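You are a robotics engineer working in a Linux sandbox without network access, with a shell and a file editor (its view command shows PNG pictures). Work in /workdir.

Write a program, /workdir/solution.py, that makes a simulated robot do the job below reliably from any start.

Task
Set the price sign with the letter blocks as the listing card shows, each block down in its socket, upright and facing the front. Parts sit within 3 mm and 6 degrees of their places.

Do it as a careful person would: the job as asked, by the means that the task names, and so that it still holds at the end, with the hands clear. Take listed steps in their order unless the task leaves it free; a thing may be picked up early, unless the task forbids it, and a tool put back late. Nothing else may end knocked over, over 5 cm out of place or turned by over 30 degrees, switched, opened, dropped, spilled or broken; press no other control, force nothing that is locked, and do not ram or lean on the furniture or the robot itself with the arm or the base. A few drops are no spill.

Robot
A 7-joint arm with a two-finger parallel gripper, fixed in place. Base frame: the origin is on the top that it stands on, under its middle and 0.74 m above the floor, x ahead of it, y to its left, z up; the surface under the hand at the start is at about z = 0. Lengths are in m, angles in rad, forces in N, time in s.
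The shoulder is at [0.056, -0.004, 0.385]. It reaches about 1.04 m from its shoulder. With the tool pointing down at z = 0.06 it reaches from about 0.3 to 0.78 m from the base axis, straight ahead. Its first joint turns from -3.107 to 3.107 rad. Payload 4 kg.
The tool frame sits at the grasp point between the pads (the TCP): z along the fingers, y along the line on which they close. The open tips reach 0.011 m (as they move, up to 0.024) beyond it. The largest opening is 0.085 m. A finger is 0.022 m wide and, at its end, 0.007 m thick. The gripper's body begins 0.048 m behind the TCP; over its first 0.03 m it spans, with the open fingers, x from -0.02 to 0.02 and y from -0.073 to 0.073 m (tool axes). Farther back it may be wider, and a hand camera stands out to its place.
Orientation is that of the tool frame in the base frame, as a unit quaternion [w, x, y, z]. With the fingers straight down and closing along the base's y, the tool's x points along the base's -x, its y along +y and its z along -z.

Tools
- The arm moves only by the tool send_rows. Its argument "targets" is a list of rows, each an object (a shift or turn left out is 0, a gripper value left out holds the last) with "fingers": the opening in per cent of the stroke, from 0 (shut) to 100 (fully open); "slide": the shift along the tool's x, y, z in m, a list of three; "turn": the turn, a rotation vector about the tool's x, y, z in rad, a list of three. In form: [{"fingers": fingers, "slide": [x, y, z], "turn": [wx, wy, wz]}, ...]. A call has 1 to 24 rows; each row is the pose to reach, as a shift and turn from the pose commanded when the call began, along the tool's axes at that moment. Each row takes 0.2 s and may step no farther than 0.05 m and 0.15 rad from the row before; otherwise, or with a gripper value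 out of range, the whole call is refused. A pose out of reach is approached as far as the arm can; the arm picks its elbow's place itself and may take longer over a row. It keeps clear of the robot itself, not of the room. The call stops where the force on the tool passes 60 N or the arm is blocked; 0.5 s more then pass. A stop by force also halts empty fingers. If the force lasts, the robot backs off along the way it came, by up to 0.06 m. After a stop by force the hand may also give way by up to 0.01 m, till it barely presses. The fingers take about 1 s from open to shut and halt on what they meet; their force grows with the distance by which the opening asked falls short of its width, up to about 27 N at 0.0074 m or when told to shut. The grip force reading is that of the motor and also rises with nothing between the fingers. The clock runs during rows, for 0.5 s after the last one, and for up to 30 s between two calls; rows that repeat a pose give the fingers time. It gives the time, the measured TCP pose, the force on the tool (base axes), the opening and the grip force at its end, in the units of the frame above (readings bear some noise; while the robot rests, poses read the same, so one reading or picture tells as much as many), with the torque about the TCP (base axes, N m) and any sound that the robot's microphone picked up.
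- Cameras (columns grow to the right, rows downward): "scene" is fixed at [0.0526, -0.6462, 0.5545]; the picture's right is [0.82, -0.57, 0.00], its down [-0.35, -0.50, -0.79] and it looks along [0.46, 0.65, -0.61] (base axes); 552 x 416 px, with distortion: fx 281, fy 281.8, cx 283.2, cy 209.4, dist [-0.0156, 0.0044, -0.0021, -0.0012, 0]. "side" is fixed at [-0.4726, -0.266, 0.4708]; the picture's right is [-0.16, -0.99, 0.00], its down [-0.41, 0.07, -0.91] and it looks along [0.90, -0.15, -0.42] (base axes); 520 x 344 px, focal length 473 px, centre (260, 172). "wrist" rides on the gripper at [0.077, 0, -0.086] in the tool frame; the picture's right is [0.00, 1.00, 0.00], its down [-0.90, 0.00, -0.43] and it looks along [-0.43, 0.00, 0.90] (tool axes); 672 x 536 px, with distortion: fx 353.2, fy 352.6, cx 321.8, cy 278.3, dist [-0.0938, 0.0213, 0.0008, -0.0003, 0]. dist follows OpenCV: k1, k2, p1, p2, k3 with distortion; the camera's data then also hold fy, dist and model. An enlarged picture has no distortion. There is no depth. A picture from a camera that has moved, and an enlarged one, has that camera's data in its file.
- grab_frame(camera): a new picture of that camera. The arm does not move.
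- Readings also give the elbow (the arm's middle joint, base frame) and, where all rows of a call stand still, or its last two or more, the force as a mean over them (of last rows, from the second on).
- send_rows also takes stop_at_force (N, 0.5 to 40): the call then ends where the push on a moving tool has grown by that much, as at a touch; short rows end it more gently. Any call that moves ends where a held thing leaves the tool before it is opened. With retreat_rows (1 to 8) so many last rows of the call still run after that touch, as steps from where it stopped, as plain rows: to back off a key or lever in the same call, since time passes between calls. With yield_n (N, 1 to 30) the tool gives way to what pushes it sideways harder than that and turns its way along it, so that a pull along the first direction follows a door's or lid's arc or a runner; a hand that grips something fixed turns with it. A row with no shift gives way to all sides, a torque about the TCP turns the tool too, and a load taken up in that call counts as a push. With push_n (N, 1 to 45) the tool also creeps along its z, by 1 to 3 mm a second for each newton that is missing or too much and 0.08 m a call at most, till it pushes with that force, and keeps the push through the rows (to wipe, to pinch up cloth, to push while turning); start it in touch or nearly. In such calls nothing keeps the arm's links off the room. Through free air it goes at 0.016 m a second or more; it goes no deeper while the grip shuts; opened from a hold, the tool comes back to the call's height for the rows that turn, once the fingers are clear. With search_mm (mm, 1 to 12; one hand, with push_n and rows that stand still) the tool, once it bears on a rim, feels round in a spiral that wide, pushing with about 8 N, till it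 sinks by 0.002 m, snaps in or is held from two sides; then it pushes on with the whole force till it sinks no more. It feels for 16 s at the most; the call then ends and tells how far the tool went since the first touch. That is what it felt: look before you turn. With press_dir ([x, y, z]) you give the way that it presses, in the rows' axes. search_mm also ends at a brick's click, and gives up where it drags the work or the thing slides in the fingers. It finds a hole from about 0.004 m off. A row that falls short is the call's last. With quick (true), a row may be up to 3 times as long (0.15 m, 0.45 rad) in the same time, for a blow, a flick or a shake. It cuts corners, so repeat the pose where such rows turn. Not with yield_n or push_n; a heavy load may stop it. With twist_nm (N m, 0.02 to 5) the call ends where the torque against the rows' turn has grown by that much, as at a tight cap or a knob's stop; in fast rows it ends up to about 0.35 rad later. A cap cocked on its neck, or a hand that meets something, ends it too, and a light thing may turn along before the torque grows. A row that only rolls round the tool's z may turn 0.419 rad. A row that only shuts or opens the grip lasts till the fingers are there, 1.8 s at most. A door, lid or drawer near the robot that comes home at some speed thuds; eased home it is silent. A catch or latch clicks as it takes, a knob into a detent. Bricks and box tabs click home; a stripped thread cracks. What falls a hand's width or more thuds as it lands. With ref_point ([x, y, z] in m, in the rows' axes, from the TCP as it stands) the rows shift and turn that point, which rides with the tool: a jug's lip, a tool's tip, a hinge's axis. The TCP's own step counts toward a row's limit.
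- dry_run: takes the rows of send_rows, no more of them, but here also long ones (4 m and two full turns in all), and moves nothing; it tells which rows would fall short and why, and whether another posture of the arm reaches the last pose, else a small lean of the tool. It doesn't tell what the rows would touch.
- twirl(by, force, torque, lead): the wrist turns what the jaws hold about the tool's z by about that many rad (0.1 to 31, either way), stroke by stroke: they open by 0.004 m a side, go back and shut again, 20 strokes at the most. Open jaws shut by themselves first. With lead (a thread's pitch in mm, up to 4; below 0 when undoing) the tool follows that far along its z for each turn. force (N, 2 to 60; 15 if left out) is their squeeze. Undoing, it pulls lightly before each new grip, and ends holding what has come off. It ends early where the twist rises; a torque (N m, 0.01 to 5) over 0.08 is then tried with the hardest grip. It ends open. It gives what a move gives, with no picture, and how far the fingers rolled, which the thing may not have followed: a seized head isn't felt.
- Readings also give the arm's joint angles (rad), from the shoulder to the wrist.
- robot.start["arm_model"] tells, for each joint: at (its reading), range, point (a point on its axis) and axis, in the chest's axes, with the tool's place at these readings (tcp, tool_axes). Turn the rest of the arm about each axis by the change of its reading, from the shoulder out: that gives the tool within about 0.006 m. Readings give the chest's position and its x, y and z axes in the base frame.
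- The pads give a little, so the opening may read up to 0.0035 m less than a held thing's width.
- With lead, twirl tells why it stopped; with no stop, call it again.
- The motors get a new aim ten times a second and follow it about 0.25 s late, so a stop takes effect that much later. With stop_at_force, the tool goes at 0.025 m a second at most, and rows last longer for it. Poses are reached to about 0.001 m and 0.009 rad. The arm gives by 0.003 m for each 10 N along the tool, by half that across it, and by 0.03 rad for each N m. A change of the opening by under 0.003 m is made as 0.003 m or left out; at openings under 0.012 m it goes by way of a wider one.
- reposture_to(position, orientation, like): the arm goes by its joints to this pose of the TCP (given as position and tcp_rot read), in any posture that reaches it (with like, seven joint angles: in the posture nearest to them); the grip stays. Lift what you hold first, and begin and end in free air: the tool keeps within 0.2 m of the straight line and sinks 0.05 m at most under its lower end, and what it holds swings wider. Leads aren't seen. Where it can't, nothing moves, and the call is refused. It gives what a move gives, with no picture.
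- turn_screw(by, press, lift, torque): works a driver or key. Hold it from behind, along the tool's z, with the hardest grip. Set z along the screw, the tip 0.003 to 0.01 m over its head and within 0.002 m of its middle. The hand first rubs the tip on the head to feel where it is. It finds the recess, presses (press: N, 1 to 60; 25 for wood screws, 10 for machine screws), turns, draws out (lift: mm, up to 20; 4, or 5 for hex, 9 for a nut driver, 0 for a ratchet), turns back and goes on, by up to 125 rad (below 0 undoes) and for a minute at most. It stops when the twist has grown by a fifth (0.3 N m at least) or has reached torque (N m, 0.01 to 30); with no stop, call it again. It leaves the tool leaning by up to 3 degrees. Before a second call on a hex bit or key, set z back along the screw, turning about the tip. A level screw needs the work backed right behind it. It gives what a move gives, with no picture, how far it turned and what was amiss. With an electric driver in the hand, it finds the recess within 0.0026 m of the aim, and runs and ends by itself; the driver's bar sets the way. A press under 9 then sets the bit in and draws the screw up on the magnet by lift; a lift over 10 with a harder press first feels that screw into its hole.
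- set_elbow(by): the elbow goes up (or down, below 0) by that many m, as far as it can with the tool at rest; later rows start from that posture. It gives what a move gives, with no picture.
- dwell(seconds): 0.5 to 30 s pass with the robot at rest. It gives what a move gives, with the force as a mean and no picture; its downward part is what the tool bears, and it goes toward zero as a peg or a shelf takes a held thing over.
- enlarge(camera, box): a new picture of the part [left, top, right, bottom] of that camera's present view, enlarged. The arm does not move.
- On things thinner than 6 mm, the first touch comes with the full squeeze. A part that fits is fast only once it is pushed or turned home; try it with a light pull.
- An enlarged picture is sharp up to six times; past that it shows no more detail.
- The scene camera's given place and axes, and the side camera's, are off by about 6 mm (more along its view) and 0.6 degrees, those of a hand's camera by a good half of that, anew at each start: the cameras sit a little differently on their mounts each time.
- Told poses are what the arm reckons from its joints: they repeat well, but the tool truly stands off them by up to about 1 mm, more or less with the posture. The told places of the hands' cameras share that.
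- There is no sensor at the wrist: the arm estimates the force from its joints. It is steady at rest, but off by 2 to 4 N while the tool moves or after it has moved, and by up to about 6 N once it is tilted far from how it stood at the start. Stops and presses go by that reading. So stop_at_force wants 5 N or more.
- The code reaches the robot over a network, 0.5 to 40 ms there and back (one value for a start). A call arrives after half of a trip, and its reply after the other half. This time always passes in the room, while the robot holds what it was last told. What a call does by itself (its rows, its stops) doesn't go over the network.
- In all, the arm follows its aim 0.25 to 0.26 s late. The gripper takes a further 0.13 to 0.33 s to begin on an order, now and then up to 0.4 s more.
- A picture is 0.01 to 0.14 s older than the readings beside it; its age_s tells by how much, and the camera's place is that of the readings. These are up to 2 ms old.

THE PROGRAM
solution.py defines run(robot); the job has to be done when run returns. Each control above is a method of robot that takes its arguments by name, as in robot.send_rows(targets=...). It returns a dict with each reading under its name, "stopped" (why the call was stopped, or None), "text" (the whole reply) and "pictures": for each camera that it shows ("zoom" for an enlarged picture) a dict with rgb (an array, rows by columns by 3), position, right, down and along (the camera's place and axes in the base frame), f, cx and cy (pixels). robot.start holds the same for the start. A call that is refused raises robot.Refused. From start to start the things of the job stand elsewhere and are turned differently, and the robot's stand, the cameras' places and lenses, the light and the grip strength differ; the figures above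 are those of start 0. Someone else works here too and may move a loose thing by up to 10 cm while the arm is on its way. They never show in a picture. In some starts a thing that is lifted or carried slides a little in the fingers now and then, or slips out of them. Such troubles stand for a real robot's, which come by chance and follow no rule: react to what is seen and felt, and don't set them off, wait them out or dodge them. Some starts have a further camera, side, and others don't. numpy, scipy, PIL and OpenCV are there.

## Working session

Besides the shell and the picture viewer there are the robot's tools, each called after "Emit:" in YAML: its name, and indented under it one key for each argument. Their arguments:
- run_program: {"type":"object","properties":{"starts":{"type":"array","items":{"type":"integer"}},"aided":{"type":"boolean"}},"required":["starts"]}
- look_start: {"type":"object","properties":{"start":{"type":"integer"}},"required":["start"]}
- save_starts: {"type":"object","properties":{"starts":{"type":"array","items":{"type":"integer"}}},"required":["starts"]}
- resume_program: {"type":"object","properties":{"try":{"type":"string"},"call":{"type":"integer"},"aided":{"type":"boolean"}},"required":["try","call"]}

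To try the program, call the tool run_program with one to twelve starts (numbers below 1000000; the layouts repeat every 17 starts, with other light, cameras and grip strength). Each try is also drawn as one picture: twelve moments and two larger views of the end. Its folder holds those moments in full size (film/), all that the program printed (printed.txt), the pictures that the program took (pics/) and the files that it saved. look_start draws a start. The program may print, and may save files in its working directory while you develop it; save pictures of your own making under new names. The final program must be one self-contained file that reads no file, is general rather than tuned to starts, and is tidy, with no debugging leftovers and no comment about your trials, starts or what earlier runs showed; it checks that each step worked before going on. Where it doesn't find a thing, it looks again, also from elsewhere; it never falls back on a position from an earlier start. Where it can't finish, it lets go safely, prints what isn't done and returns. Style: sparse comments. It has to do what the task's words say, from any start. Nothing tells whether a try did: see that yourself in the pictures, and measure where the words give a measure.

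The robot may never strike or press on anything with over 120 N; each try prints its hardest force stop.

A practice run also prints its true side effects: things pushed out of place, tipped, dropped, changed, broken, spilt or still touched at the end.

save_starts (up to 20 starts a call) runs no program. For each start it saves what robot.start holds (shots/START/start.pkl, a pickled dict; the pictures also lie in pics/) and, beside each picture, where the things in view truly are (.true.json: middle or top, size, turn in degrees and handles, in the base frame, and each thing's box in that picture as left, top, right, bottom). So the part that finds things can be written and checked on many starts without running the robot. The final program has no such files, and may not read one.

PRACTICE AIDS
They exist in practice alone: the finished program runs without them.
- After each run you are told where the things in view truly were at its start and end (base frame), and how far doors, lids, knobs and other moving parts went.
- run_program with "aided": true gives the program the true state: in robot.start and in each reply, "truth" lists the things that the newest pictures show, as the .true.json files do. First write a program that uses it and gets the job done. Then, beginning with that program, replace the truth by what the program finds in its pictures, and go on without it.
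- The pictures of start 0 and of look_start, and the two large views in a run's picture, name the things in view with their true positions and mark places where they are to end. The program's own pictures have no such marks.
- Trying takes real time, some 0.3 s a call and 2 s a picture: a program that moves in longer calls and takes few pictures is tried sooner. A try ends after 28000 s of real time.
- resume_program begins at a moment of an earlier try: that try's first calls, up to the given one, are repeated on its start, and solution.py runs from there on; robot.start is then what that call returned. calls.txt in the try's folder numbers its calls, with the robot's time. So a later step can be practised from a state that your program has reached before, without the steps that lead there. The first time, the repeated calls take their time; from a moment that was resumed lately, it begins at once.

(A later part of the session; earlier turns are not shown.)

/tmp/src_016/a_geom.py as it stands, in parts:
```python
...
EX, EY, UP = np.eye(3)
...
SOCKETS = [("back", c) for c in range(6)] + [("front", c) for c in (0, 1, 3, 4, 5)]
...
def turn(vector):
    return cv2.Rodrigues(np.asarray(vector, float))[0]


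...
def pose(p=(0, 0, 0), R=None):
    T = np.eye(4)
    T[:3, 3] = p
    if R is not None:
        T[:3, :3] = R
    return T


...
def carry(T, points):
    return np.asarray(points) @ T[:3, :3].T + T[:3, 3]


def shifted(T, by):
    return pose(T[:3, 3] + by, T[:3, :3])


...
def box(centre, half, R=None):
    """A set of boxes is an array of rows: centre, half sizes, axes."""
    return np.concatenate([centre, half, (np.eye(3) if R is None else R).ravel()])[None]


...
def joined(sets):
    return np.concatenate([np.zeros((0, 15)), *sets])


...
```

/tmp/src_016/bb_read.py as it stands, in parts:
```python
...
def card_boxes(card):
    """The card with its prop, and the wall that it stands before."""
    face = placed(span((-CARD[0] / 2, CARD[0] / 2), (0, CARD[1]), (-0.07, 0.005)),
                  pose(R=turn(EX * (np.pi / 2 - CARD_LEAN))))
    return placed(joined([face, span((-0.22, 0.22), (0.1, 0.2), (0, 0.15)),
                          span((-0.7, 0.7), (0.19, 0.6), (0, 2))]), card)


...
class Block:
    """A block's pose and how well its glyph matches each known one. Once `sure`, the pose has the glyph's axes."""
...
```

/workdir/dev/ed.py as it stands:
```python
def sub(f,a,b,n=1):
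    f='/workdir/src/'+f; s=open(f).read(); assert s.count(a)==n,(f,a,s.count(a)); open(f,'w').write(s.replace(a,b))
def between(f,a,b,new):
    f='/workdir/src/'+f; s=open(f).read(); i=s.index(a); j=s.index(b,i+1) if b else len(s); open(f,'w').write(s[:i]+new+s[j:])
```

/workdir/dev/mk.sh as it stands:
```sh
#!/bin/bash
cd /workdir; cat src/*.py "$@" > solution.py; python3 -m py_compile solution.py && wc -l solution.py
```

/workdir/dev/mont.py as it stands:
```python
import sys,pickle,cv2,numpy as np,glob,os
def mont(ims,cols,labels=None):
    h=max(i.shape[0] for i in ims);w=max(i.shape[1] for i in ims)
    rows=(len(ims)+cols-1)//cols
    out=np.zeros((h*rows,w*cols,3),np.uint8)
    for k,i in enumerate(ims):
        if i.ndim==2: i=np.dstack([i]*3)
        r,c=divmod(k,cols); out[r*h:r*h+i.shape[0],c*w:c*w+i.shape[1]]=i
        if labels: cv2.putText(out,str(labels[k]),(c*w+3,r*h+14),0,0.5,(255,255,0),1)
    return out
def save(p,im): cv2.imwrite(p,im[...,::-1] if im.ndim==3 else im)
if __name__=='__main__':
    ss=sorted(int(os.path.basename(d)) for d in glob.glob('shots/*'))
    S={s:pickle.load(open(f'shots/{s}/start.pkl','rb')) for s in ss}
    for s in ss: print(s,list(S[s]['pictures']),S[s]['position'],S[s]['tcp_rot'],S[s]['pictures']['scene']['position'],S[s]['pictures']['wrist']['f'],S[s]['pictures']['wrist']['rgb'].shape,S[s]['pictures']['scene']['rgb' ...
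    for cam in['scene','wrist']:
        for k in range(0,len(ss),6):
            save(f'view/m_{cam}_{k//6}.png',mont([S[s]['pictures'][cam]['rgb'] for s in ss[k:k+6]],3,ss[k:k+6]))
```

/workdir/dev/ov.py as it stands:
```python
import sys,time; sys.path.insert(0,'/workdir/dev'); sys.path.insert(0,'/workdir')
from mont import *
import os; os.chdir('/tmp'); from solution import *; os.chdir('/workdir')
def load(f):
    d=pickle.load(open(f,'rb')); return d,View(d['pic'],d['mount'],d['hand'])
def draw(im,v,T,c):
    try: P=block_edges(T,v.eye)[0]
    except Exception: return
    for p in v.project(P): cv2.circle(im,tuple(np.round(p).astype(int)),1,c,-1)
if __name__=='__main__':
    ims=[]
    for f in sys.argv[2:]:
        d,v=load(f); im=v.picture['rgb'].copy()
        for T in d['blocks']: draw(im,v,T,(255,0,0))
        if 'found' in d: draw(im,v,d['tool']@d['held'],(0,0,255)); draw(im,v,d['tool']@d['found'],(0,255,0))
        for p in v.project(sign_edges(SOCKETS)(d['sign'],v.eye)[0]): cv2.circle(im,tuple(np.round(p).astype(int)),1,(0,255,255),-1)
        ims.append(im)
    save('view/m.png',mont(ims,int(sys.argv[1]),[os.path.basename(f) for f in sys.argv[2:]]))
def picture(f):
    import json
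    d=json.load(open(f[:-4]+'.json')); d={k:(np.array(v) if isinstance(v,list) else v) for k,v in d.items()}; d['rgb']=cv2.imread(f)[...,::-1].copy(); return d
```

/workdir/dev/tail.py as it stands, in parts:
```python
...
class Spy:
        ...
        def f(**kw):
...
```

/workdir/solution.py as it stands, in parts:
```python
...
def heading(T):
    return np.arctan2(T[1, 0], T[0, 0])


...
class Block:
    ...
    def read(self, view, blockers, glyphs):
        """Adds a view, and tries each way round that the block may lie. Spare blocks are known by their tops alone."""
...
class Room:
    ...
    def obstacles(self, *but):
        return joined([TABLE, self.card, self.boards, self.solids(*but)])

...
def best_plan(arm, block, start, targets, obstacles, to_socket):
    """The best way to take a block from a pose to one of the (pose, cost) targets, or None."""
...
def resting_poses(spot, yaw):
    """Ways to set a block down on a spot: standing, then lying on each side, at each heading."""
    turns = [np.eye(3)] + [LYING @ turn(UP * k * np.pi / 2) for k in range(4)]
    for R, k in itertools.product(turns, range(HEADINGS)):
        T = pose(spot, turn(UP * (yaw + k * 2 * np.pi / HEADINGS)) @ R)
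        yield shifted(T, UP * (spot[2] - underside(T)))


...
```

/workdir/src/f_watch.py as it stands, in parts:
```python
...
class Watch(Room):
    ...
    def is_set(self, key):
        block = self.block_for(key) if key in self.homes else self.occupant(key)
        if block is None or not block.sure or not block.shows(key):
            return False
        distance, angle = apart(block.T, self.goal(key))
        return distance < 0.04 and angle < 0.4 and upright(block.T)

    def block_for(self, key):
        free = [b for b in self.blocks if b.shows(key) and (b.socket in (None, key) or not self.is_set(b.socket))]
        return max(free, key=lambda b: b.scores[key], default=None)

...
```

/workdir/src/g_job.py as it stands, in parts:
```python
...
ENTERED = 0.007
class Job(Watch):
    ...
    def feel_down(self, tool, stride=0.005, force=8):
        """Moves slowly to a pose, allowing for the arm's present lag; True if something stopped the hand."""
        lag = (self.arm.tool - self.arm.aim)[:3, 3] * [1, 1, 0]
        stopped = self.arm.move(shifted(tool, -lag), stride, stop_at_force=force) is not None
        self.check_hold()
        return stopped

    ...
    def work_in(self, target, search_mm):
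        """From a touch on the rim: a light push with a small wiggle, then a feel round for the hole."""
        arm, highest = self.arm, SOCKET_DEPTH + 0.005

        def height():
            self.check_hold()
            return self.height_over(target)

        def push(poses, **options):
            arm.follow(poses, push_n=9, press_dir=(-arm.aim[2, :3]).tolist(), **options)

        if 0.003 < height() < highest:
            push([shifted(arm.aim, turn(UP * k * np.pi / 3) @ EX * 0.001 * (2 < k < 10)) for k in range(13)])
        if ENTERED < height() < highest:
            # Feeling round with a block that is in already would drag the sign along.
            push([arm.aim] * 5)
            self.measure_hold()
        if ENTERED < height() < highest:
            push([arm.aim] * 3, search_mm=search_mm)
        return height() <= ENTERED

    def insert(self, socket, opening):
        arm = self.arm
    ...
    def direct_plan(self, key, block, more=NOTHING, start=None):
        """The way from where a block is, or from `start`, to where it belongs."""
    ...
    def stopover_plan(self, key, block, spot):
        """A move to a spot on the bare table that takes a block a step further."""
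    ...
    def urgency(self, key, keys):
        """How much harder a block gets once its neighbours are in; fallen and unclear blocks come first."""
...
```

```bash
cd /workdir && cat src/bb_read.py
```

```text
# ---------------------------------------------------------------- reading

def ink(view, points, stroke):
    """How much darker than the paper around it each point is, in log units; `stroke` is in grid steps."""
    light = view.sample(points, 0.5).mean(2)
    size = int(stroke) | 1
    paper = cv2.morphologyEx(cv2.GaussianBlur(light, (0, 0), 1), cv2.MORPH_CLOSE, np.ones((size, size)))
    return np.maximum(paper - light, 0)


def signature(marks):
    """A glyph's shape freed of its place and size, and its aspect; None for a blank face."""
    strength = np.percentile(marks, 96)
    if strength < 0.3:
        return None
    count, labels, stats, _ = cv2.connectedComponentsWithStats((marks > strength / 2).astype(np.uint8))
    middle = labels[marks.shape[0] // 5:-marks.shape[0] // 5, marks.shape[1] // 5:-marks.shape[1] // 5]
    inner = np.bincount(middle.ravel(), minlength=count)
    keep = (inner > 0.25 * stats[:, 4]) & (stats[:, 4] > 0.005 * marks.size) & (np.arange(count) > 0)
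    if stats[keep, 4].sum() < 0.035 * marks.size:
        return None
    shape = np.clip(2 * marks / strength - 0.5, 0, 1) * cv2.dilate(keep[labels].astype(np.uint8), np.ones((3, 3)))
    m = cv2.moments(shape.astype(np.float32))
    spread = np.sqrt(np.array([m["mu20"], m["mu02"]]) / m["m00"]) + 1e-3
    x, y = np.meshgrid(*(m[k] / m["m00"] + np.linspace(-2.7, 2.7, 64) * s for k, s in zip(("m10", "m01"), spread)))
    shape = cv2.remap(shape.astype(np.float32), x.astype(np.float32), y.astype(np.float32), cv2.INTER_LINEAR)
    shape = cv2.GaussianBlur(shape, (0, 0), 1.5)[::2, ::2].ravel()
    return unit(shape - shape.mean()), np.log(spread[0] / spread[1])


def likeness(a, b):
    return float(a[0] @ b[0] - 0.5 * max(abs(a[1] - b[1]) - 0.08, 0))


def cell(socket):
    """A cell of the card, in the frame of the middle of the card's foot."""
    face = pose(R=turn(EX * (np.pi / 2 - CARD_LEAN)))
    return face @ pose([(socket[1] - 2.5) * CELL_PITCH, CELL_UP[socket[0]], 0])


def flat_pose(model, seen):
    """The level pose that takes the model's points nearest to the seen ones."""
    a, b = (p[:, 0] + 1j * p[:, 1] for p in (model, seen))
    R = turn(UP * np.angle(np.sum((b - b.mean()) * np.conj(a - a.mean()))))
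    return pose((seen.mean(0) - R @ model.mean(0)) * [1, 1, 0], R)


def find_card(view, guess):
    """The card's pose, from large glyphs that stand as the sign's sockets do."""
    points = grid(guess @ cell(("front", 2.5)) @ pose([0, 0.06, 0]), 0.55, 0.3, 0.0015)
    mask = (ink(view, points, 17) > 0.4) & view.within(points)
    mask = cv2.morphologyEx(mask.astype(np.uint8), cv2.MORPH_OPEN, np.ones((3, 3)))
    rays = np.array([points[y + h // 2, x + w // 2] - view.eye
                     for x, y, w, h, _ in cv2.connectedComponentsWithStats(mask)[2][1:]
                     if 17 < h < 60 and 6 < w < 50]).reshape(-1, 3)
    rays = rays[rays[:, 2] < -0.02]
    cells = np.array([cell(s)[:3, 3] for s in SOCKETS])
    seen = view.eye + rays[None] * ((cells[:, 2:] - view.eye[2]) / rays[:, 2])[..., None]
    best, least = None, 0.008
    for i, j in itertools.permutations(range(len(rays)), 2):
        if abs(norm(seen[0, i] - seen[5, j]) - 5 * CELL_PITCH) < 0.03:
            card = flat_pose(cells[[0, 5]], seen[[0, 5], [i, j]])
            nearest = seen[np.arange(len(cells)), norm(seen - carry(card, cells)[:, None]).argmin(1)]
            card = flat_pose(cells, nearest)
            error = norm(nearest - carry(card, cells))
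            if error.mean() < least and error.max() < 0.018:
                best, least = card, error.mean()
    return best


def read_card(view, card):
    glyphs = {s: signature(ink(view, grid(card @ cell(s), 0.03, 0.038, 0.0006), 36)) for s in SOCKETS}
    return glyphs if all(glyphs.values()) else None


def card_boxes(card):
    """The card with its prop, and the wall that it stands before."""
    face = placed(span((-CARD[0] / 2, CARD[0] / 2), (0, CARD[1]), (-0.07, 0.005)),
                  pose(R=turn(EX * (np.pi / 2 - CARD_LEAN))))
    return placed(joined([face, span((-0.22, 0.22), (0.1, 0.2), (0, 0.15)),
                          span((-0.7, 0.7), (0.19, 0.6), (0, 2))]), card)


# A block's faces as seen from outside: pose and half height. Its top and its front bear the glyph.
FACES = [(pose(UP * BLOCK[2]), BLOCK[0]), (pose(-UP * BLOCK[2], turn(EX * np.pi)), BLOCK[0])] + [
    (pose(R=turn(UP * k * np.pi / 2)) @ pose(-EY * BLOCK[1], turn(EX * np.pi / 2)), BLOCK[2]) for k in range(4)]
LABELS = [F @ pose(EY * (half - BLOCK[0]) * 0.9) for F, half in FACES]
MARKED = (0, 2)
SAME_SHAPE = [pose(R=turn(EX * flip) @ turn(UP * k * np.pi / 2)) for flip in (0, np.pi) for k in range(4)]


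def read_label(T, sights):
    """(seen, glyph) of the upper square of a face, from the view that shows it best."""
    coarse = grid(T, 0.009, 0.009, 0.0045).reshape(-1, 3) + T[:3, 2] * 0.0005
    best, most = None, 15
    for view, blockers, drift in sights:
        at = drift @ T
        slant = unit(view.eye - at[:3, 3]) @ at[:3, 2]
        pixels = slant * 0.024 / view.pixel(at[:3, 3])
        if slant > 0.25 and pixels > most and view.sees(carry(drift, coarse), blockers).all():
            best, most = (view, at), pixels
    if best is None:
        return False, None
    return True, signature(ink(best[0], grid(best[1], 0.0105, 0.0108, 0.0003), 27))


class Block:
    """A block's pose and how well its glyph matches each known one. Once `sure`, the pose has the glyph's axes."""

    def __init__(self, T, socket=None):
        self.T = T
        self.socket = socket
        self.sights = []
        self.scores = {}
        self.sure = False
        self.examined = set()
        self.shunned = []

    def shows(self, key):
        return key in self.scores and 1 - self.scores[key] < min(0.08, 2 * (1.002 - max(self.scores.values())))

    def label(self, F):
        return read_label(self.T @ F, [(v, b, then @ inv(self.T)) for v, b, then in self.sights])

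    def read(self, view, blockers, glyphs):
        """Adds a view, and tries each way round that the block may lie. Spare blocks are known by their tops alone."""
        self.sights = self.sights[-3:] + [(view, blockers, self.T)]
        options = []
        for S in SAME_SHAPE:
            faces = [self.label(S @ F) for F in LABELS]
            (_, top), (_, front) = (faces[k] for k in MARKED)
            plausible = all((glyph is not None) == (k in MARKED) for k, (seen, glyph) in enumerate(faces) if seen)
            scores = {}
            for key, glyph in glyphs.items():
                shown = [g for g in ([top, top, front] * plausible if key in SOCKETS else [top]) if g]
                if shown:
                    scores[key] = np.mean([likeness(glyph, g) for g in shown])
            if scores:
                options.append((S, scores))
        if not options:
            return
        S, self.scores = max(options, key=lambda o: max(o[1].values()))
        key = max(self.scores, key=self.scores.get)
        rival = max((scores.get(key, 0) for other, scores in options if other is not S), default=0)
        self.sure = sum(map(self.shows, glyphs)) == 1 and self.scores[key] - rival > (0.25 if key in SOCKETS else 0.08)
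        self.T = self.T @ S
        self.sights = [(v, b, then @ S) for v, b, then in self.sights]


def inked(view, point):
    """The view with only the dark strokes left in it."""
    size = int(0.006 / view.pixel(point)) | 1
    light = cv2.GaussianBlur(view.levels[0].mean(2), (0, 0), 0.0002 / view.pixel(point))
    strokes = copy.copy(view)
    strokes.levels = {0: cv2.morphologyEx(light, cv2.MORPH_BLACKHAT, np.ones((size, size)))}
    return strokes


def take_print(view, T):
    """The glyphs that a block turns to the camera, as points in its frame and their ink; None if there is none."""
    eye = carry(inv(T), view.eye)
    faces = [grid(F, 0.0102, half - 0.002, 0.0004) for F, half in (FACES[k] for k in MARKED)
             if unit(eye - F[:3, 3]) @ F[:3, 2] > 0.2]
    if not faces:
        return None
    points = np.concatenate(faces)
    return points, inked(view, T[:3, 3]).sample(carry(T, points))


def follow_print(view, T, axes, points, marks):
    """The pose of a gripped block that brings its glyphs onto the picture's, and how well they then match."""
    strokes = inked(view, T[:3, 3])

    def moved(step):
        return nudged(T, np.concatenate([axes @ step[:3], axes @ step[3:]]))

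    def plain(image, blur):
        image = cv2.GaussianBlur(np.minimum(image, np.percentile(image, 90)), (0, 0), blur).ravel()
        return unit(image - image.mean())

    def seen(step, blur):
        return plain(strokes.sample(carry(moved(step), points)), blur)

    def refined(step, shift, swing):
        freedom = np.array([shift, 0.001, 0.004, 0.002, swing, 0.01])
        for blur in (2.5, 2.5, 2.5, 1.2, 1.2, 1.2):
            wanted, now = plain(marks, blur), seen(step, blur)
            J = np.stack([(seen(step + d, blur) - seen(step - d, blur)) / 0.06 for d in np.diag(freedom) * 0.03], 1)
            noise = max(0.1 * norm(wanted - now), 0.01)
            step = step + freedom * np.linalg.solve(J.T @ J + noise ** 2 * np.eye(6),
                                                    J.T @ (wanted - now) - noise ** 2 * step / freedom)
        return step, now @ wanted

    rough = plain(marks, 2.5)
    step = max((np.array([0, 0, z, 0, pitch, 0]) for z in np.arange(-12, 17) * 0.001 for pitch in (0, -0.25, 0.25)),
               key=lambda s: seen(s, 2.5) @ rough - 0.15 * abs(s[4]))
    # One picture tells little about depth and swing, so they count only where they are plain.
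    step, match = refined(step, 0.002, 0.05)
    if abs(step[4]) < 0.08:
        step, match = refined(step * [1, 1, 1, 1, 0, 1], 0.00005, 0.0001)
    return moved(step), match


# ---------------------------------------------------------------- finding things

def wooden_places(view, centre):
    """Level patches of wood colour that have about the sign's size, the likeliest first."""
    found = [(norm(half - SIGN), T) for least in (0.15, 0.22, 0.32, 0.42)
             for area, T, half in patches(view, functools.partial(is_wood, least=least),
                                          np.array([*centre[:2], 0.03]), 0.6, 0.003)
             if 0.012 < area < 0.05 and half[0] < 0.15]
    places = []
    for _, T in sorted(found, key=lambda f: f[0]):
        if all(norm((T - other)[:3, 3]) > 0.03 for other in places):
            places.append(T)
    return places


def sign_near(view, model, places):
    """The best fit of the sign from round these poses, or None."""
    best, most = None, 0.7
    for place, x, y in itertools.product(places, *[(0, -0.011, 0.011)] * 2):
        T, share, count = fit([view], model, place @ pose([x, y, 0]), (0.008, 0.005, 0.003, 0.002, 0.002),
                              NOTHING, LEVEL_ANY_HEIGHT)
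        if share > most and count > 80:
            best, most = T, share
    return best


def spot_sign(view, centre, model):
    places = [T @ pose(R=turn(UP * flip)) for T in wooden_places(view, centre) for flip in (0, np.pi)]
    T = sign_near(view, model, places)
    return None if T is None else shifted(T, -UP * T[2, 3])


def roughness(view, spot, half):
    """The strongest edges on the table round a spot; infinite if it is out of sight."""
    points = grid(pose(spot), half, half, 0.002)
    if not view.sees(points[::5, ::5].reshape(-1, 3), NOTHING).all():
        return np.inf
    colours = view.sample(points, 0.002 / view.pixel(spot))
    return np.percentile(np.abs(colours - cv2.GaussianBlur(colours, (0, 0), 2)).max(2), 99)


LYING = turn(EY * np.pi / 2)


def top_faces(view, centre, half, height, lying, most):
    """Places and turns at which a level plane shows the outline of a block's upper face."""
    step = 0.001
    points = grid(pose([*centre[:2], height]), half, half, step)
    colours = view.sample(points, 0.5 * step / view.pixel(centre))
    tint = colours - white_of(view)
    coarse = points[::4, ::4]
    free = view.sees(coarse.reshape(-1, 3), NOTHING).reshape(coarse.shape[:2]).astype(np.uint8)
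    pale = (np.ptp(tint, axis=2) < 0.2) & (colours.mean(2) > np.log(45))
    pale &= cv2.resize(free, pale.shape, interpolation=cv2.INTER_NEAREST) > 0
    plausible = cv2.blur(pale.astype(np.float32), (17, 17)) > 0.45
    gx, gy = (cv2.Scharr(colours, cv2.CV_32F, *d) / 16 for d in ((1, 0), (0, 1)))
    xx, xy, yy = (gx * gx).mean(2), (gx * gy).mean(2), (gy * gy).mean(2)
    best, best_angle = np.zeros(pale.shape, np.float32), np.zeros(pale.shape)
    size, middle = pale.shape, (pale.shape[0] // 2,) * 2
    sides = (19, 12) if lying else (12, 12)
    for angle in np.radians(np.arange(0, 180 if lying else 90, 7.5)):
        c, s = np.cos(angle), -np.sin(angle)
        across = [np.sqrt(np.maximum(xx * a * a + 2 * xy * a * b + yy * b * b, 0)) for a, b in ((c, s), (-s, c))]
        M = cv2.getRotationMatrix2D(middle, -np.degrees(angle), 1)
        score = 1
        for k in range(2):
            edge = np.maximum(across[k] - 1.5 * across[1 - k] - 0.006, 0)
            edge = cv2.warpAffine((edge / (edge + 0.04)).astype(np.float32), M, size)
            length = 2 * sides[1 - k] - 3
            edge = cv2.dilate(cv2.blur(edge, (1, length) if k == 0 else (length, 1)), np.ones((1, 2) if k == 0 else (2, 1)))
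            for way in (-1, 1):
                score = score * (np.roll(edge, way * sides[k], 1 - k) + 0.06)
        score = cv2.warpAffine(score ** 0.25, M, size, flags=cv2.INTER_LINEAR | cv2.WARP_INVERSE_MAP)
        best_angle[score > best] = angle
        best = np.maximum(best, score)
    best *= plausible
    rows, columns = np.nonzero((best == cv2.dilate(best, np.ones((9, 9)))) & (best > 0.3))
    order = np.argsort(-best[rows, columns])[:most]
    return [(points[r, c], best_angle[r, c], best[r, c]) for r, c in zip(rows[order], columns[order])]


def support(view, point, sign):
    """The heights of what a block at that place may stand on."""
    if sign is not None:
        local = carry(inv(sign), point)
        if (np.abs(local[:2]) < SIGN).all():
            return [ROW_TOP["back" if local[1] > 0 else "front"]]
    around = grid(pose([*point[:2], BOARD_TOP]), 0.028, 0.028, 0.004)
    green = is_green(view.sample(around, 1), white_of(view))[view.within(around)]
    share = green.mean() if len(green) else 0
    return [BOARD_TOP] * int(share > 0.08) + [0.0] * int(share < 0.4)


def looks_pale(view, T, blockers):
    """Whether each face in sight has a block's colour."""
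    white = white_of(view)
    for F, half in FACES:
        face = T @ F
        points = grid(face, 0.0095, half - 0.0025, 0.0019)
        shown = view.sees(points.reshape(-1, 3) + face[:3, 2] * 0.0005, blockers)
        if unit(view.eye - face[:3, 3]) @ face[:3, 2] > 0.12 and shown.mean() > 0.25:
            colours = view.sample(points, 1).reshape(-1, 3)[shown]
            r, g, b = (colours[colours.mean(1) >= np.percentile(colours.mean(1), 35)] - white).T
            warmest = 0.22 if face[2, 2] > 0.8 else 0.48
            if np.mean((g - r < 0.12) & (r - b < warmest) & (g > np.log(42))) < 0.7:
                return False
    return True


CLEARLY, HARDLY = 0.68, 0.42


def edge_share(view, T, blockers):
    """The share of a block's edges that show in the view; None if too few are in sight."""
    _, _, offsets, contrast = match_edges(view, block_edges, T, 0.0015, blockers)
    if len(offsets) < 20:
        return None
    return np.mean((np.abs(offsets) < max(0.0008, 1.2 * view.pixel(T[:3, 3]))) * np.interp(contrast, (0.015, 0.035), (0, 1)))


def fit_block(view, T, blockers, reaches=(0.002, 0.001), freedom=LEVEL):
    T = fit([view], block_edges, T, reaches, blockers, freedom)[0]
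    return T, edge_share(view, T, blockers)


def block_at(view, T, blockers, **options):
    """The fitted pose if the view clearly shows a block there, else None."""
    T, share = fit_block(view, T, blockers, **options)
    return T if share and share > CLEARLY and looks_pale(view, T, blockers) else None


def spot_blocks(view, centre, half, sign, known):
    """Poses of the blocks that the view shows besides the known things."""
    found = []
    for lying, tops in ((False, (0.043, 0.056, 0.075)), (True, (0.027, 0.046, 0.068))):
        size = BLOCK[0] if lying else BLOCK[2]
        for height in tops:
            for top, angle, _ in top_faces(view, centre, half, height, lying, 24):
                if hidden(view.eye, top[None] - UP * 0.002, known)[0]:
                    continue
                for ground in (0.0, BOARD_TOP, *ROW_TOP.values()):
                    at = view.eye + (top - view.eye) * (ground + 2 * size - view.eye[2]) / (top[2] - view.eye[2])
                    if abs(at[2] - height) < 0.012 and ground in support(view, at, sign):
                        T = pose(at - UP * size, turn(UP * angle) @ (LYING if lying else np.eye(3)))
                        found.append(fit_block(view, T, known))
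    chosen = []
    for T, _ in sorted((f for f in found if f[1] and f[1] > HARDLY), key=lambda f: -f[1]):
        taken = joined([known, *map(block_box, chosen)])
        if clearance(block_box(T), taken) > -0.002 and not hidden(view.eye, T[None, :3, 3], taken)[0]:
            T = block_at(view, T, taken, reaches=(0.001, 0.001))
            if T is not None:
                chosen.append(T)
    return chosen


# ---------------------------------------------------------------- blocks that lean

ATTITUDES = np.array([turn(UP * 2.4 * k) @ turn(EX * np.arccos((k + 0.5) / 170)) @ turn(UP * spin * np.pi / 14)
                      for k in range(170) for spin in range(7)])
SLOPES = 12
DOT = 0.0015


def block_layers(view, points, explained):
    """On a grid of points: how well an edge of each slope shows, and lastly where a block's colour is unexplained."""
    colours = view.sample(points, 0.4 * DOT / view.pixel(points.mean((0, 1))))
    gx, gy = (cv2.Scharr(colours, cv2.CV_32F, *d) / 16 for d in ((1, 0), (0, 1)))
    layers = []
    for angle in np.arange(SLOPES) * np.pi / SLOPES:
        c, s = np.cos(angle), np.sin(angle)
        edge = np.maximum(norm(gy * c - gx * s) - 1.5 * norm(gx * c + gy * s) - 0.012, 0)
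        dx, dy = round(3 * c), round(3 * s)
        stroke = cv2.line(np.zeros((7, 7), np.float32), (3 - dx, 3 - dy), (3 + dx, 3 + dy), 1)
        edge = cv2.filter2D((edge / (edge + 0.04)).astype(np.float32), -1, stroke / stroke.sum())
        layers.append(3 * np.log(1 + cv2.dilate(edge, np.ones((2, 2))) / 0.1))
    r, g, b = np.moveaxis(colours - white_of(view), -1, 0)
    pale = cv2.morphologyEx(np.uint8((g - r < 0.12) & (r - b < 0.22) & (g > np.log(42))), cv2.MORPH_CLOSE, np.ones((4, 4)))
    beyond = view.eye + 1.5 * (points[::2, ::2] - view.eye)
    new = np.uint8(view.sees(beyond.reshape(-1, 3), explained)).reshape(beyond.shape[:2])
    return np.uint8([*layers, pale * (5 + 7 * cv2.resize(new, pale.shape))]) * view.within(points)


def block_scores(view, spots, explained):
    """How much of a block shows, by attitude and by dot of a plane across the line of sight; and each spot's dot."""
    sight = view.eye - spots.mean(0)
    plane = pose(spots.mean(0), turn(unit(np.cross(UP, sight)) * np.arccos(unit(sight)[2])))
    turns = plane[:3, :3].T @ ATTITUDES
    near = np.where(turns[:, 2] > 0, BLOCK, -BLOCK)

    def dots(local):
        return local[:, 1::-1] * [-1, 1] * norm(sight) / (norm(sight) - local[:, 2:]) / DOT

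    def probe(point):
        return dots((turns @ (near * point)[..., None])[..., 0])

    probes = [(SLOPES, probe(point)) for point in corners(np.eye(4), 0.65)]
    for k, sides in itertools.product(range(3), ((0.97, 0.97), (0.97, -0.97), (-0.97, 0.97))):
        a, b = (probe(np.roll([end, *sides], k)) for end in (-0.48, 0.48))
        slope = np.round(np.arctan2(*(b - a).T) / np.pi * SLOPES).astype(int) % SLOPES
        probes += [(slope, a), (slope, b)]
    at = np.round(dots(carry(inv(plane), spots))).astype(int)
    half, rim = np.abs(at).max(), 20
    layers = block_layers(view, grid(plane, *[(half + rim) * DOT] * 2, DOT), explained)
    windows = np.lib.stride_tricks.sliding_window_view(layers, [2 * half + 1] * 2, (1, 2))
    scores = sum(windows[(layer, *np.round(rim + offset).astype(int).T)] for layer, offset in probes)
    return scores.reshape(len(turns), -1), (at + half) @ [2 * half + 1, 1]


def agreement(views, T, blockers):
    """How well the views that have a block in sight bear its pose out, and their number."""
    shares = [share * looks_pale(view, T, blockers) for view in views if (share := edge_share(view, T, blockers)) is not None]
    return ((np.mean(shares) + min(shares)) / 2 if shares else 0), len(shares)


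def leaning_block(views, centre, half, solids, explained):
    """The pose, in any attitude, of a further block that the views agree on; or None."""
    guesses = []
    for height in (0.026, 0.07):
        spots = np.concatenate([grid(pose([*centre[:2], height + z]), half, half, 0.002).reshape(-1, 3)
                                for z in np.arange(-7, 15) * 0.002])
        maps = [block_scores(view, spots, explained) for view in views]
        likely = np.argsort(-sum(scores.max(0)[dot].astype(int) for scores, dot in maps))[:20000]
        total = sum(scores[:, dot[likely]].astype(np.int16) for scores, dot in maps)
        best = total.max(0)
        for _ in range(25):
            k = best.argmax()
            guesses.append(pose(spots[likely[k]], ATTITUDES[total[:, k].argmax()]))
            best[norm(spots[likely] - spots[likely[k]]) < 0.005] = 0
    found, most = None, CLEARLY
    for T in guesses:
        T = fit(views, block_edges, T, (0.003, 0.002, 0.0015, 0.001), solids, FREE)[0]
        share, count = agreement(views, T, solids)
        if share > most and count > 1 and underside(T) > -0.003 and clearance(block_box(T), explained) > -0.003:
            found, most = T, share
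    return found
```

```bash
cd /workdir && for f in runs/01[0-8]_*/log.txt; do awk -v f=$f '/ pick /{p=$0; n++} /STOP.*left the tool|STUCK.*slipped out/{ if (!d) print substr(f,6,12), n, substr(p,13,75), "|", $1, substr($0,length($0)-22)} {d=0} /DROP/{d=1}' $f; done | cut -c1-150
```

```text
010_start3/l 1 ick 1 direct c0.70 tilt 7>7 roll -7>110 w24 | 65.0 4] [737.7, 57.8, 130.6]
012_start11/ 9 pick A to [442, 1, 50] up c0.00 tilt 0>0 roll 1>-6 w24 | 305.2 8] [652.9, 17.7, 127.4]
012_start13/ 6 pick $ to [499, -20, 29] up c1.42 tilt 15>15 roll -62>7 w24 | 218.4 ] [349.9, -44.6, 128.9]
013_start14/ 1 ick E to [538, 14, 51] up c1.65 tilt 30>30 roll 11>67 w24 | 92.8 ] [174.3, -53.0, 111.1]
013_start15/ 2 ick E to [410, -145, 12] LYING c12.21 tilt 0>0 roll -10>13 w24 | 131.4  [605.4, -144.2, 118.0]
013_start17/ 12 pick $ to [300, -410, 29] up c0.37 tilt 0>0 roll -13>109 w24 | 968.8  [243.0, -462.2, 129.8]
014_start14/ 9 pick C to [477, 16, 51] up c0.22 tilt 0>0 roll -12>85 w24 | 346.2 0] [730.2, 56.1, 113.2]
014_start15/ 16 pick T to [555, 39, 51] up c0.01 tilt 0>0 roll -1>-13 w24 | 536.7 5] [625.0, -1.4, 129.8]
014_start17/ 3 pick 1 to [274, -531, 19] up c3.25 tilt 38>52 roll -78>-92 w24 | 254.4 ] [160.5, -480.8, 93.8]
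015_start22/ 7 pick $ to [492, -26, 29] up c2.10 tilt 15>15 roll -64>8 w24 | 295.1 ] [338.1, -57.5, 129.2]
015_start23/ 12 pick X to [481, -149, 12] LYING c0.73 tilt 7>8 roll 3>18 w24 | 934.0  [437.7, -131.5, 116.6]
016_start24/ 3 ick 1 to [364, -197, 12] LYING c12.22 tilt 0>0 roll 13>-20 w24 | 156.0  [385.2, -194.4, 116.4]
016_start24/ 12 pick S to [323, -192, 12] LYING c12.32 tilt 0>0 roll -2>-16 w24 | 497.5  [329.1, -200.2, 116.7]
016_start24/ 15 pick $ to [482, -46, 29] up c0.35 tilt 0>0 roll 61>88 w24 | 600.5  [411.7, -144.5, 126.9]
016_start24/ 18 pick 1 to [512, -50, 29] up c0.34 tilt 0>0 roll 9>-2 w24 | 696.1 ] [519.6, -63.9, 130.1]
017_start29/ 13 pick 1 to [458, -160, 12] LYING c12.22 tilt 0>0 roll -18>13 w24 | 504.1  [414.8, -192.0, 117.5]
017_start29/ 23 pick T to [557, 1, 51] up c0.00 tilt 0>0 roll 6>-8 w24 | 779.2 ] [735.6, -60.9, 115.0]
017_start31/ 19 pick T to [568, 11, 52] up c0.00 tilt 0>0 roll -2>-4 w24 | 802.2 3] [607.3, -9.7, 130.1]
018_start40/ 4 ick S to [436, -13, 29] up c1.74 tilt 23>23 roll -22>2 w24 | 172.2 9] [199.0, 90.2, 121.0]
018_start42/ 4 ick S to [426, -54, 29] up c1.64 tilt 30>30 roll 22>61 w24 | 176.2 0] [186.2, 89.2, 131.6]
018_start42/ 7 pick S to [426, -54, 29] up c0.33 tilt 0>0 roll 61>84 w24 | 294.9  [397.2, -106.5, 131.0]
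018_start43/ 2 ick E to [537, -9, 51] up c1.66 tilt 30>30 roll 11>69 w24 | 119.5 2] [524.5, -0.1, 131.4]
```

```bash
cd /workdir && grep -h "release off" runs/018_*/log.txt | sed 's/.*off \[//; s/\]//' | awk -F, '$3>2.5||$1>1.8||$1<-1.8||$2>1.8||$2<-1.8' ; grep -B9 -A1 "release off.*6.5\]" runs/018_*/log.txt | cut -c1-200; cat runs/018_start40/printed.txt
```

```text
-2.1, -1.0, -0.0
0.5, 3.3, -0.4
-0.5, 0.4, 6.0
0.1, -0.4, 5.0
-3.0, -0.5, -0.1
0.2, -0.6, 6.5
-0.5, 0.3, 3.9
runs/018_start39/log.txt- 260.5 #159 note_spares -> [('a', [172.0, 25.0]), ('b', [231.0, -39.0]), ('c', [237.0, 84.0]), ('d', [296.0, 20.0]), ('e', [724.0, 24.0]), ('f', [785.0, -39.0]), ('g', [662.0,
runs/018_start39/log.txt- 260.5 #160 pick 8 to [551, -22, 29] up c0.34 tilt 0>0 roll 3>8 w24
runs/018_start39/log.txt- 268.0 #165   pre [0.5, 0.1, 23.0] true [1.1, -0.2, 23.1] up [-1.9, 4.0, -1000.0]
runs/018_start39/log.txt- 272.8 #169   hold d [-0.0, -0.0, -0.1] rot [1.5, -0.0, -2.6]  ('err', [-0.7, -0.1, -0.4], 0, 'true', [1.1, 0.1, 23.3])
runs/018_start39/log.txt- 276.0 #171   hold d [-0.0, 0.2, 1.0] rot [0.6, 0.1, 0.5]  ('err', [-0.5, 0.1, 0.2], 0, 'true', [0.9, 0.1, 23.7])
runs/018_start39/log.txt- 280.0 #174 STOP 4: touch F [-1.3, -0.6, 0.3] [551.3, -21.7, 63.5]
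runs/018_start39/log.txt- 283.1 #175 PUSH None [551.0, -21.7, 63.1] [-4.6, -0.1, 10.5]
runs/018_start39/log.txt- 284.6 #176 PUSH None [551.0, -21.7, 58.4] [-0.4, -0.1, 1.0]
runs/018_start39/log.txt- 284.6 #177   hold d [-0.0, 0.0, -0.8] rot [-0.1, 0.0, -4.1]  ('err', [-0.6, -0.1, -0.3], 0, 'true', [1.0, 0.3, 23.4])
runs/018_start39/log.txt: 284.6 #177 release off [0.2, -0.6, 6.5]
runs/018_start39/log.txt- 287.9 #180 note_spares -> [('a', [172.0, 25.0]), ('b', [231.0, -39.0]), ('c', [237.0, 84.0]), ('d', [296.0, 20.0]), ('e', [724.0, 24.0]), ('f', [785.0, -39.0]), ('g', [662.0,
Looking again: the arm stopped on its way (stopped in row 6: the held thing left the tool; the commanded pose is now the measured one).
The sign is set as the card shows.
```

```bash
cd /workdir && PYTHONPATH=dev python3 - <<'E'
from ed import *
sub('g_job.py','''            push([arm.aim] * 3, search_mm=search_mm)
''','''            push([arm.aim] * 3, search_mm=search_mm)
        if 0.002 < height() <= ENTERED:
            self.feel_down(shifted(arm.aim, -UP * (height() + 0.002)), 0.003, 6)
''')
E
dev/mk.sh
for d in runs/018_*; do echo -n "$d "; ls $d/pics | grep -c side; done
python3 - <<'E'
import pickle,glob
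for s in sorted(glob.glob('/workdir/shots/*/start.pkl'),key=lambda f:int(f.split('/')[-2])):
    d=pickle.load(open(s,'rb')); print(s.split('/')[-2], list(d['pictures']), d['position'], d['chest position'], d['joint angles'][0])
E
cat > dev/t_rot.py <<'E'
import sys; sys.path.insert(0,'/workdir/dev')
from ov import *
from multiprocessing import Pool
class R:
    start=pickle.load(open('shots/15/start.pkl','rb'))
    class Refused(Exception): pass
NEAR=['S5K','2JR','EM$']; FAR=['DC1','A3X','8TL']; TURN={'E':-90,'R':-90,'$':-90,'C':-90,'1':-90,'D':90,'3':90}
def trial(a):
    ang,seed=a; rng=np.random.default_rng(seed); u=lambda x:rng.uniform(-x,x)
    job=Job(R); W=pose([0.056,0,0])@pose(R=turn(UP*np.radians(ang)))@pose([-0.056,0,0])
    job.sign=W@pose([0.482+u(.01),-0.01+u(.032),0],turn(UP*u(.25))); job.card=card_boxes(W@pose([0.49,0.23,0]))
    bs=[]; boards=[]; keys=dict(zip('JACKETXS$18',SOCKETS)); job.glyphs={k:1 for k in SOCKETS}
    for rows,c,sp in((NEAR,[.236+u(.01),.018+u(.014),0],.09),(FAR,[.725+u(.01),.01+u(.015),0],.15)):
        B=W@pose(c,turn(UP*u(sp))); boards.append(box(B[:3,3],[.098,.098,.008],B[:3,:3]))
        for i,r in enumerate(rows):
            for j,ch in enumerate(r):
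                b=Block(B@pose([(j-1)*.062,(1-i)*.062,.027],turn(UP*np.radians(TURN.get(ch,0))))); b.sure=True; b.name=ch
                b.scores={keys[ch]:1} if ch in keys else {}; bs.append(b)
    job.blocks=bs; job.boards=joined(boards); out=[]
    for _ in range(16):
        todo=[k for k in SOCKETS if not job.is_set(k)]
        if not todo: break
        for k in sorted(todo,key=lambda k:-job.urgency(k,todo)):
            b=job.block_for(k); p=job.direct_plan(k,b)
            if p: b.T=p.target; b.socket=k; break
            p=job.stopover_plan(k,b,carry(job.sign,[0,-.14,0]))
            if p: b.T=p.target; out.append(b.name); break
        else: break
    return ang,''.join(out),''.join(job.block_for(k).name for k in SOCKETS if not job.is_set(k))
if __name__=='__main__':
    with Pool() as P: res=P.map(trial,[(a,s) for a in (-70,-55,-40,-20,0,20,40,55,70) for s in range(4)])
    for a,g in itertools.groupby(res,lambda r:r[0]): print(a,[r[1:] for r in g])
E
nproc; time python3 dev/t_rot.py
```

```text
1895 solution.py
runs/018_start32 2
runs/018_start35 2
runs/018_start37 2
runs/018_start38 2
runs/018_start39 2
runs/018_start40 2
runs/018_start41 2
runs/018_start42 2
runs/018_start43 2
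runs/018_start45 2
0 ['scene', 'wrist', 'side'] [0.3487, -0.3661, 0.2716] [0.0, 0.0, 0.385] -0.855
1 ['scene', 'wrist', 'side'] [0.5425, -0.0327, 0.2672] [0.0001, 0.0, 0.3846] 0.433
3 ['scene', 'wrist', 'side'] [0.4995, -0.2143, 0.305] [-0.0, 0.0001, 0.3848] -0.14
4 ['scene', 'wrist', 'side'] [0.5587, 0.0447, 0.2686] [0.0, 0.0, 0.3848] -0.463
5 ['scene', 'wrist', 'side'] [0.5257, -0.1371, 0.2558] [-0.0001, 0.0, 0.3848] 0.176
6 ['scene', 'wrist', 'side'] [0.4498, 0.0958, 0.3596] [0.0, 0.0, 0.3846] -0.332
7 ['scene', 'wrist', 'side'] [0.4831, 0.2181, 0.3362] [0.0001, 0.0001, 0.3848] 0.096
8 ['scene', 'wrist', 'side'] [0.5085, 0.2854, 0.2836] [0.0001, -0.0001, 0.3849] 0.386
9 ['scene', 'wrist', 'side'] [0.5027, 0.2058, 0.3545] [0.0, 0.0001, 0.3848] 0.042
11 ['scene', 'wrist', 'side'] [0.3704, 0.3334, 0.3559] [-0.0, 0.0, 0.3849] 0.728
12 ['scene', 'wrist', 'side'] [0.4587, 0.291, 0.2523] [0.0, 0.0001, 0.3847] 0.469
13 ['scene', 'wrist', 'side'] [0.5162, 0.0587, 0.2686] [0.0001, 0.0001, 0.3848] -0.508
14 ['scene', 'wrist', 'side'] [0.3853, -0.3443, 0.2511] [0.0, -0.0001, 0.3848] -0.752
15 ['scene', 'wrist', 'side'] [0.5417, -0.0436, 0.2662] [-0.0002, -0.0001, 0.3848] 0.407
16 ['scene', 'wrist', 'side'] [0.4751, 0.1776, 0.2537] [-0.0001, 0.0001, 0.3848] 0.007
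17 ['scene', 'wrist', 'side'] [0.1207, -0.4435, 0.3255] [0.0001, -0.0001, 0.3849] -1.389
18 ['scene', 'wrist', 'side'] [0.5369, 0.2233, 0.2819] [0.0001, 0.0001, 0.3848] 0.147
19 ['scene', 'wrist', 'side'] [0.4176, -0.3479, 0.3187] [-0.0, 0.0, 0.3849] -0.726
27 ['scene', 'wrist', 'side'] [0.5027, -0.2064, 0.3597] [-0.0001, -0.0, 0.3846] -0.042
34 ['scene', 'wrist', 'side'] [0.1483, -0.4423, 0.3066] [-0.0001, -0.0002, 0.3848] -1.264
36 ['scene', 'wrist', 'side'] [0.5085, -0.1906, 0.3592] [0.0001, -0.0, 0.3847] 0.014
44 ['scene', 'wrist', 'side'] [0.4942, -0.2262, 0.3035] [-0.0, 0.0001, 0.3849] -0.182
51 ['scene', 'wrist', 'side'] [0.531, -0.1142, 0.2742] [0.0, -0.0, 0.3848] 0.23
104 ['scene', 'wrist', 'side'] [0.5005, -0.117, 0.298] [-0.0002, 0.0, 0.3848] 0.316
112 ['scene', 'wrist', 'side'] [0.3317, -0.28, 0.3379] [0.0001, 0.0, 0.3849] -0.757
2
-70 [('', 'E'), ('E', ''), ('', 'E'), ('', 'E')]
-55 [('', 'E'), ('', 'E'), ('', 'E'), ('', 'E')]
-40 [('', 'E'), ('', 'E'), ('', 'E'), ('', 'E')]
-20 [('', ''), ('', ''), ('', ''), ('', '')]
0 [('', ''), ('', ''), ('', ''), ('', '')]
20 [('', 'S'), ('', ''), ('', ''), ('', '')]
40 [('', 'S'), ('', 'S'), ('', 'S'), ('', 'S')]
55 [('E', 'JS'), ('J', 'S'), ('JE', 'S'), ('', 'S')]
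70 [('E', 'JS'), ('E', 'JS'), ('E', 'JS'), ('E', 'JS')]
real	6m24.143s
user	11m39.986s
sys	0m0.235s
```

```bash
cd /workdir && cat > dev/t_rot2.py <<'E'
import sys; sys.path.insert(0,'/workdir/dev')
from ov import *
import solution
from multiprocessing import Pool
class R:
    start=pickle.load(open('shots/15/start.pkl','rb'))
    class Refused(Exception): pass
NEAR=['S5K','2JR','EM$']; TURN={'E':-90,'R':-90,'$':-90}
if len(sys.argv)>1: solution.MOST_TILT=float(sys.argv[1])
def trial(a):
    ang,seed=a; rng=np.random.default_rng(seed); u=lambda x:rng.uniform(-x,x)
    job=Job(R); W=pose(R=turn(UP*np.radians(ang)))
    job.sign=W@pose([0.482+u(.01),-0.01+u(.032),0],turn(UP*u(.25))); job.card=card_boxes(W@pose([0.49,0.23,0]))
    bs={}; B=W@pose([.232+u(.014),.012+u(.02),0],turn(UP*u(.09))); job.boards=box(B[:3,3],[.098,.098,.008],B[:3,:3])
    for i,r in enumerate(NEAR):
        for j,ch in enumerate(r):
            bs[ch]=Block(B@pose([(j-1)*.062,(1-i)*.062,.027],turn(UP*np.radians(TURN.get(ch,0)))))
    poses=[(T,0) for T in resting_poses(carry(job.sign,[0,-.14,0]),heading(job.sign))]
    job.blocks=list(bs.values()); order=''
    for group in ('K$JSE','K$JSEM5R','K$JSEM5R2'):
        go=True
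        while go and any(bs[c] in job.blocks for c in 'K$JSE'):
            go=False
            for c in group:
                b=bs[c]
                if b in job.blocks and best_plan(job.arm,b,b.T,poses,job.obstacles(b),False):
                    job.blocks.remove(b); order+=c; go=True; break
    left=[c for c in 'K$JSE' if bs[c] in job.blocks]
    return ang,''.join(c for c in order if c in 'M5R2'),[(c,np.round(bs[c].T[:2,3]*1e3).astype(int).tolist()) for c in left]
if __name__=='__main__':
    with Pool() as P: res=P.map(trial,[(a,s) for a in (-70,-55,-42,-30,-20,20,30,42,55) for s in range(5)])
    for a,g in itertools.groupby(res,lambda r:r[0]): print(a,[r[1] if not r[2] else r[2] for r in g])
E
time python3 dev/t_rot2.py; python3 dev/t_rot2.py 1.45
```

```text
-70 ['', '', 'M5', '', '']
-55 ['', '', '', '', '']
-42 ['', '', '', '', 'M']
-30 ['M', '', 'M', '', 'M']
-20 ['', '', '', '', '']
20 ['M5', '', 'M5', '', 'M5']
30 [[('S', [91, 147])], 'M5', [('S', [97, 143])], 'M5', [('S', [98, 149])]]
42 [[('S', [58, 162])], [('S', [91, 173])], [('S', [66, 160])], [('S', [89, 159])], [('S', [65, 166])]]
55 [[('J', [105, 193]), ('S', [20, 171])], [('S', [50, 189])], [('J', [113, 190]), ('S', [28, 171])], [('S', [51, 175])], [('J', [113, 190]), ('S', [26, 176])]]
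-70 ['', '', 'M5', '', '']
-55 ['', '', '', '', '']
-42 ['', '', '', '', 'M']
-30 ['M', '', 'M', '', 'M']
-20 ['', '', '', '', '']
20 ['M5', '', 'M5', '', 'M5']
30 [[('S', [91, 147])], 'M5', [('S', [97, 143])], 'M5', [('S', [98, 149])]]
42 [[('S', [58, 162])], [('S', [91, 173])], [('S', [66, 160])], [('S', [89, 159])], [('S', [65, 166])]]
55 [[('J', [105, 193]), ('S', [20, 171])], [('S', [50, 189])], [('J', [113, 190]), ('S', [28, 171])], [('S', [51, 175])], [('J', [113, 190]), ('S', [26, 176])]]
real	0m32.332s
user	0m59.821s
sys	0m0.165s
```

```bash
cd /workdir && awk 'length>120{print FILENAME":"FNR": "$0}' src/*.py; python3 -m pyflakes solution.py 2>&1 | head; python3 - <<'E'
import ast,re,collections
s=open('/workdir/solution.py').read(); t=ast.parse(s)
names=set()
for n in ast.walk(t):
    if isinstance(n,(ast.FunctionDef,ast.ClassDef)): names.add(n.name)
for n in t.body:
    if isinstance(n,ast.Assign):
        for x in ast.walk(n.targets[0]):
            if isinstance(x,ast.Name): names.add(x.id)
for n in ast.walk(t):
    if isinstance(n,ast.Attribute) and isinstance(n.ctx,ast.Store): names.add(n.attr)
print([n for n in names if len(re.findall(r'\b'+n+r'\b',s))<2])
for f in ast.walk(t):
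    if isinstance(f,ast.FunctionDef):
        loads={x.id for x in ast.walk(f) if isinstance(x,ast.Name) and isinstance(x.ctx,ast.Load)}
        st={x.id for x in ast.walk(f) if isinstance(x,ast.Name) and isinstance(x.ctx,ast.Store)}|{a.arg for a in f.args.args}
        u=st-loads-{'_','self'}
        if u: print(f.name,u)
        sh=st&{n.name for n in t.body if isinstance(n,(ast.FunctionDef,ast.ClassDef))}
        if sh: print('shadow',f.name,sh)
print(sum(1 for f in ast.walk(t) if isinstance(f,(ast.FunctionDef,ast.ClassDef)) and ast.get_docstring(f)), s.count('# '))
E
```

```text
src/bb_read.py:273:             edge = cv2.dilate(cv2.blur(edge, (1, length) if k == 0 else (length, 1)), np.ones((1, 2) if k == 0 else (2, 1)))
src/bb_read.py:321:     return np.mean((np.abs(offsets) < max(0.0008, 1.2 * view.pixel(T[:3, 3]))) * np.interp(contrast, (0.015, 0.035), (0, 1)))
src/bb_read.py:380:     pale = cv2.morphologyEx(np.uint8((g - r < 0.12) & (r - b < 0.22) & (g > np.log(42))), cv2.MORPH_CLOSE, np.ones((4, 4)))
src/bb_read.py:414:     shares = [share * looks_pale(view, T, blockers) for view in views if (share := edge_share(view, T, blockers)) is not None]
src/e_plan.py:49:     return max(30 * max(0.03 - arm.slack(T), 0) + 0.05 * arm.roll(T) ** 2 + 2 * max(0.1 - arm.bend(T), 0) for T in tools)
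src/e_plan.py:92:         options += [(rough[g], g, k) for g in np.nonzero((here < MOST_TILT) & (there < (0.65 if to_socket else 0.95)))[0]]
src/f_watch.py:64:         return arm.into_reach(pose(point, turn(UP * (arm.bearing(point) - arm.bearing(arm.aim[:3, 3]))) @ arm.aim[:3, :3]))
src/f_watch.py:150:         self.boards = joined(box(T[:3, 3], [*(half + 0.003), BOARD_TOP], T[:3, :3]) for area, T, half in found if area > 0.008)
src/f_watch.py:188:         self.blocks += [Block(T) for T in spot_blocks(view, centre, half, self.sign, joined([self.solids(), self.card]))]
src/f_watch.py:231:         looks = self.unsearched.setdefault(key, [(start, True), *((p, False) for p in tiles[:6]), *((p, True) for p in tiles)])
src/g_job.py:167:             way = max(ways, key=lambda w: round(sweep_gap(self.load(), shifted(arm.aim, w / 4), w * 0.75, self.obstacles()), 3))
src/g_job.py:202:         poses = [backed_off(pick), pick, shifted(pick, plan.lift), shifted(put, UP * (CARRY - underside(plan.target))), put]
src/g_job.py:204:         return way and arm.can_follow(way, *([arm.into_reach(T) for T in arm.line(A, B)] for A, B in itertools.pairwise(poses)))
src/g_job.py:370:         print("Not done: " + ("a spare block isn't in its place." if row == "spare" else f"{row} row, place {place + 1}."))
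python3.13: No module named pyflakes
['run']
shadow patches {'outline'}
shadow outline {'corners'}
undone {'home'}
82 19
```

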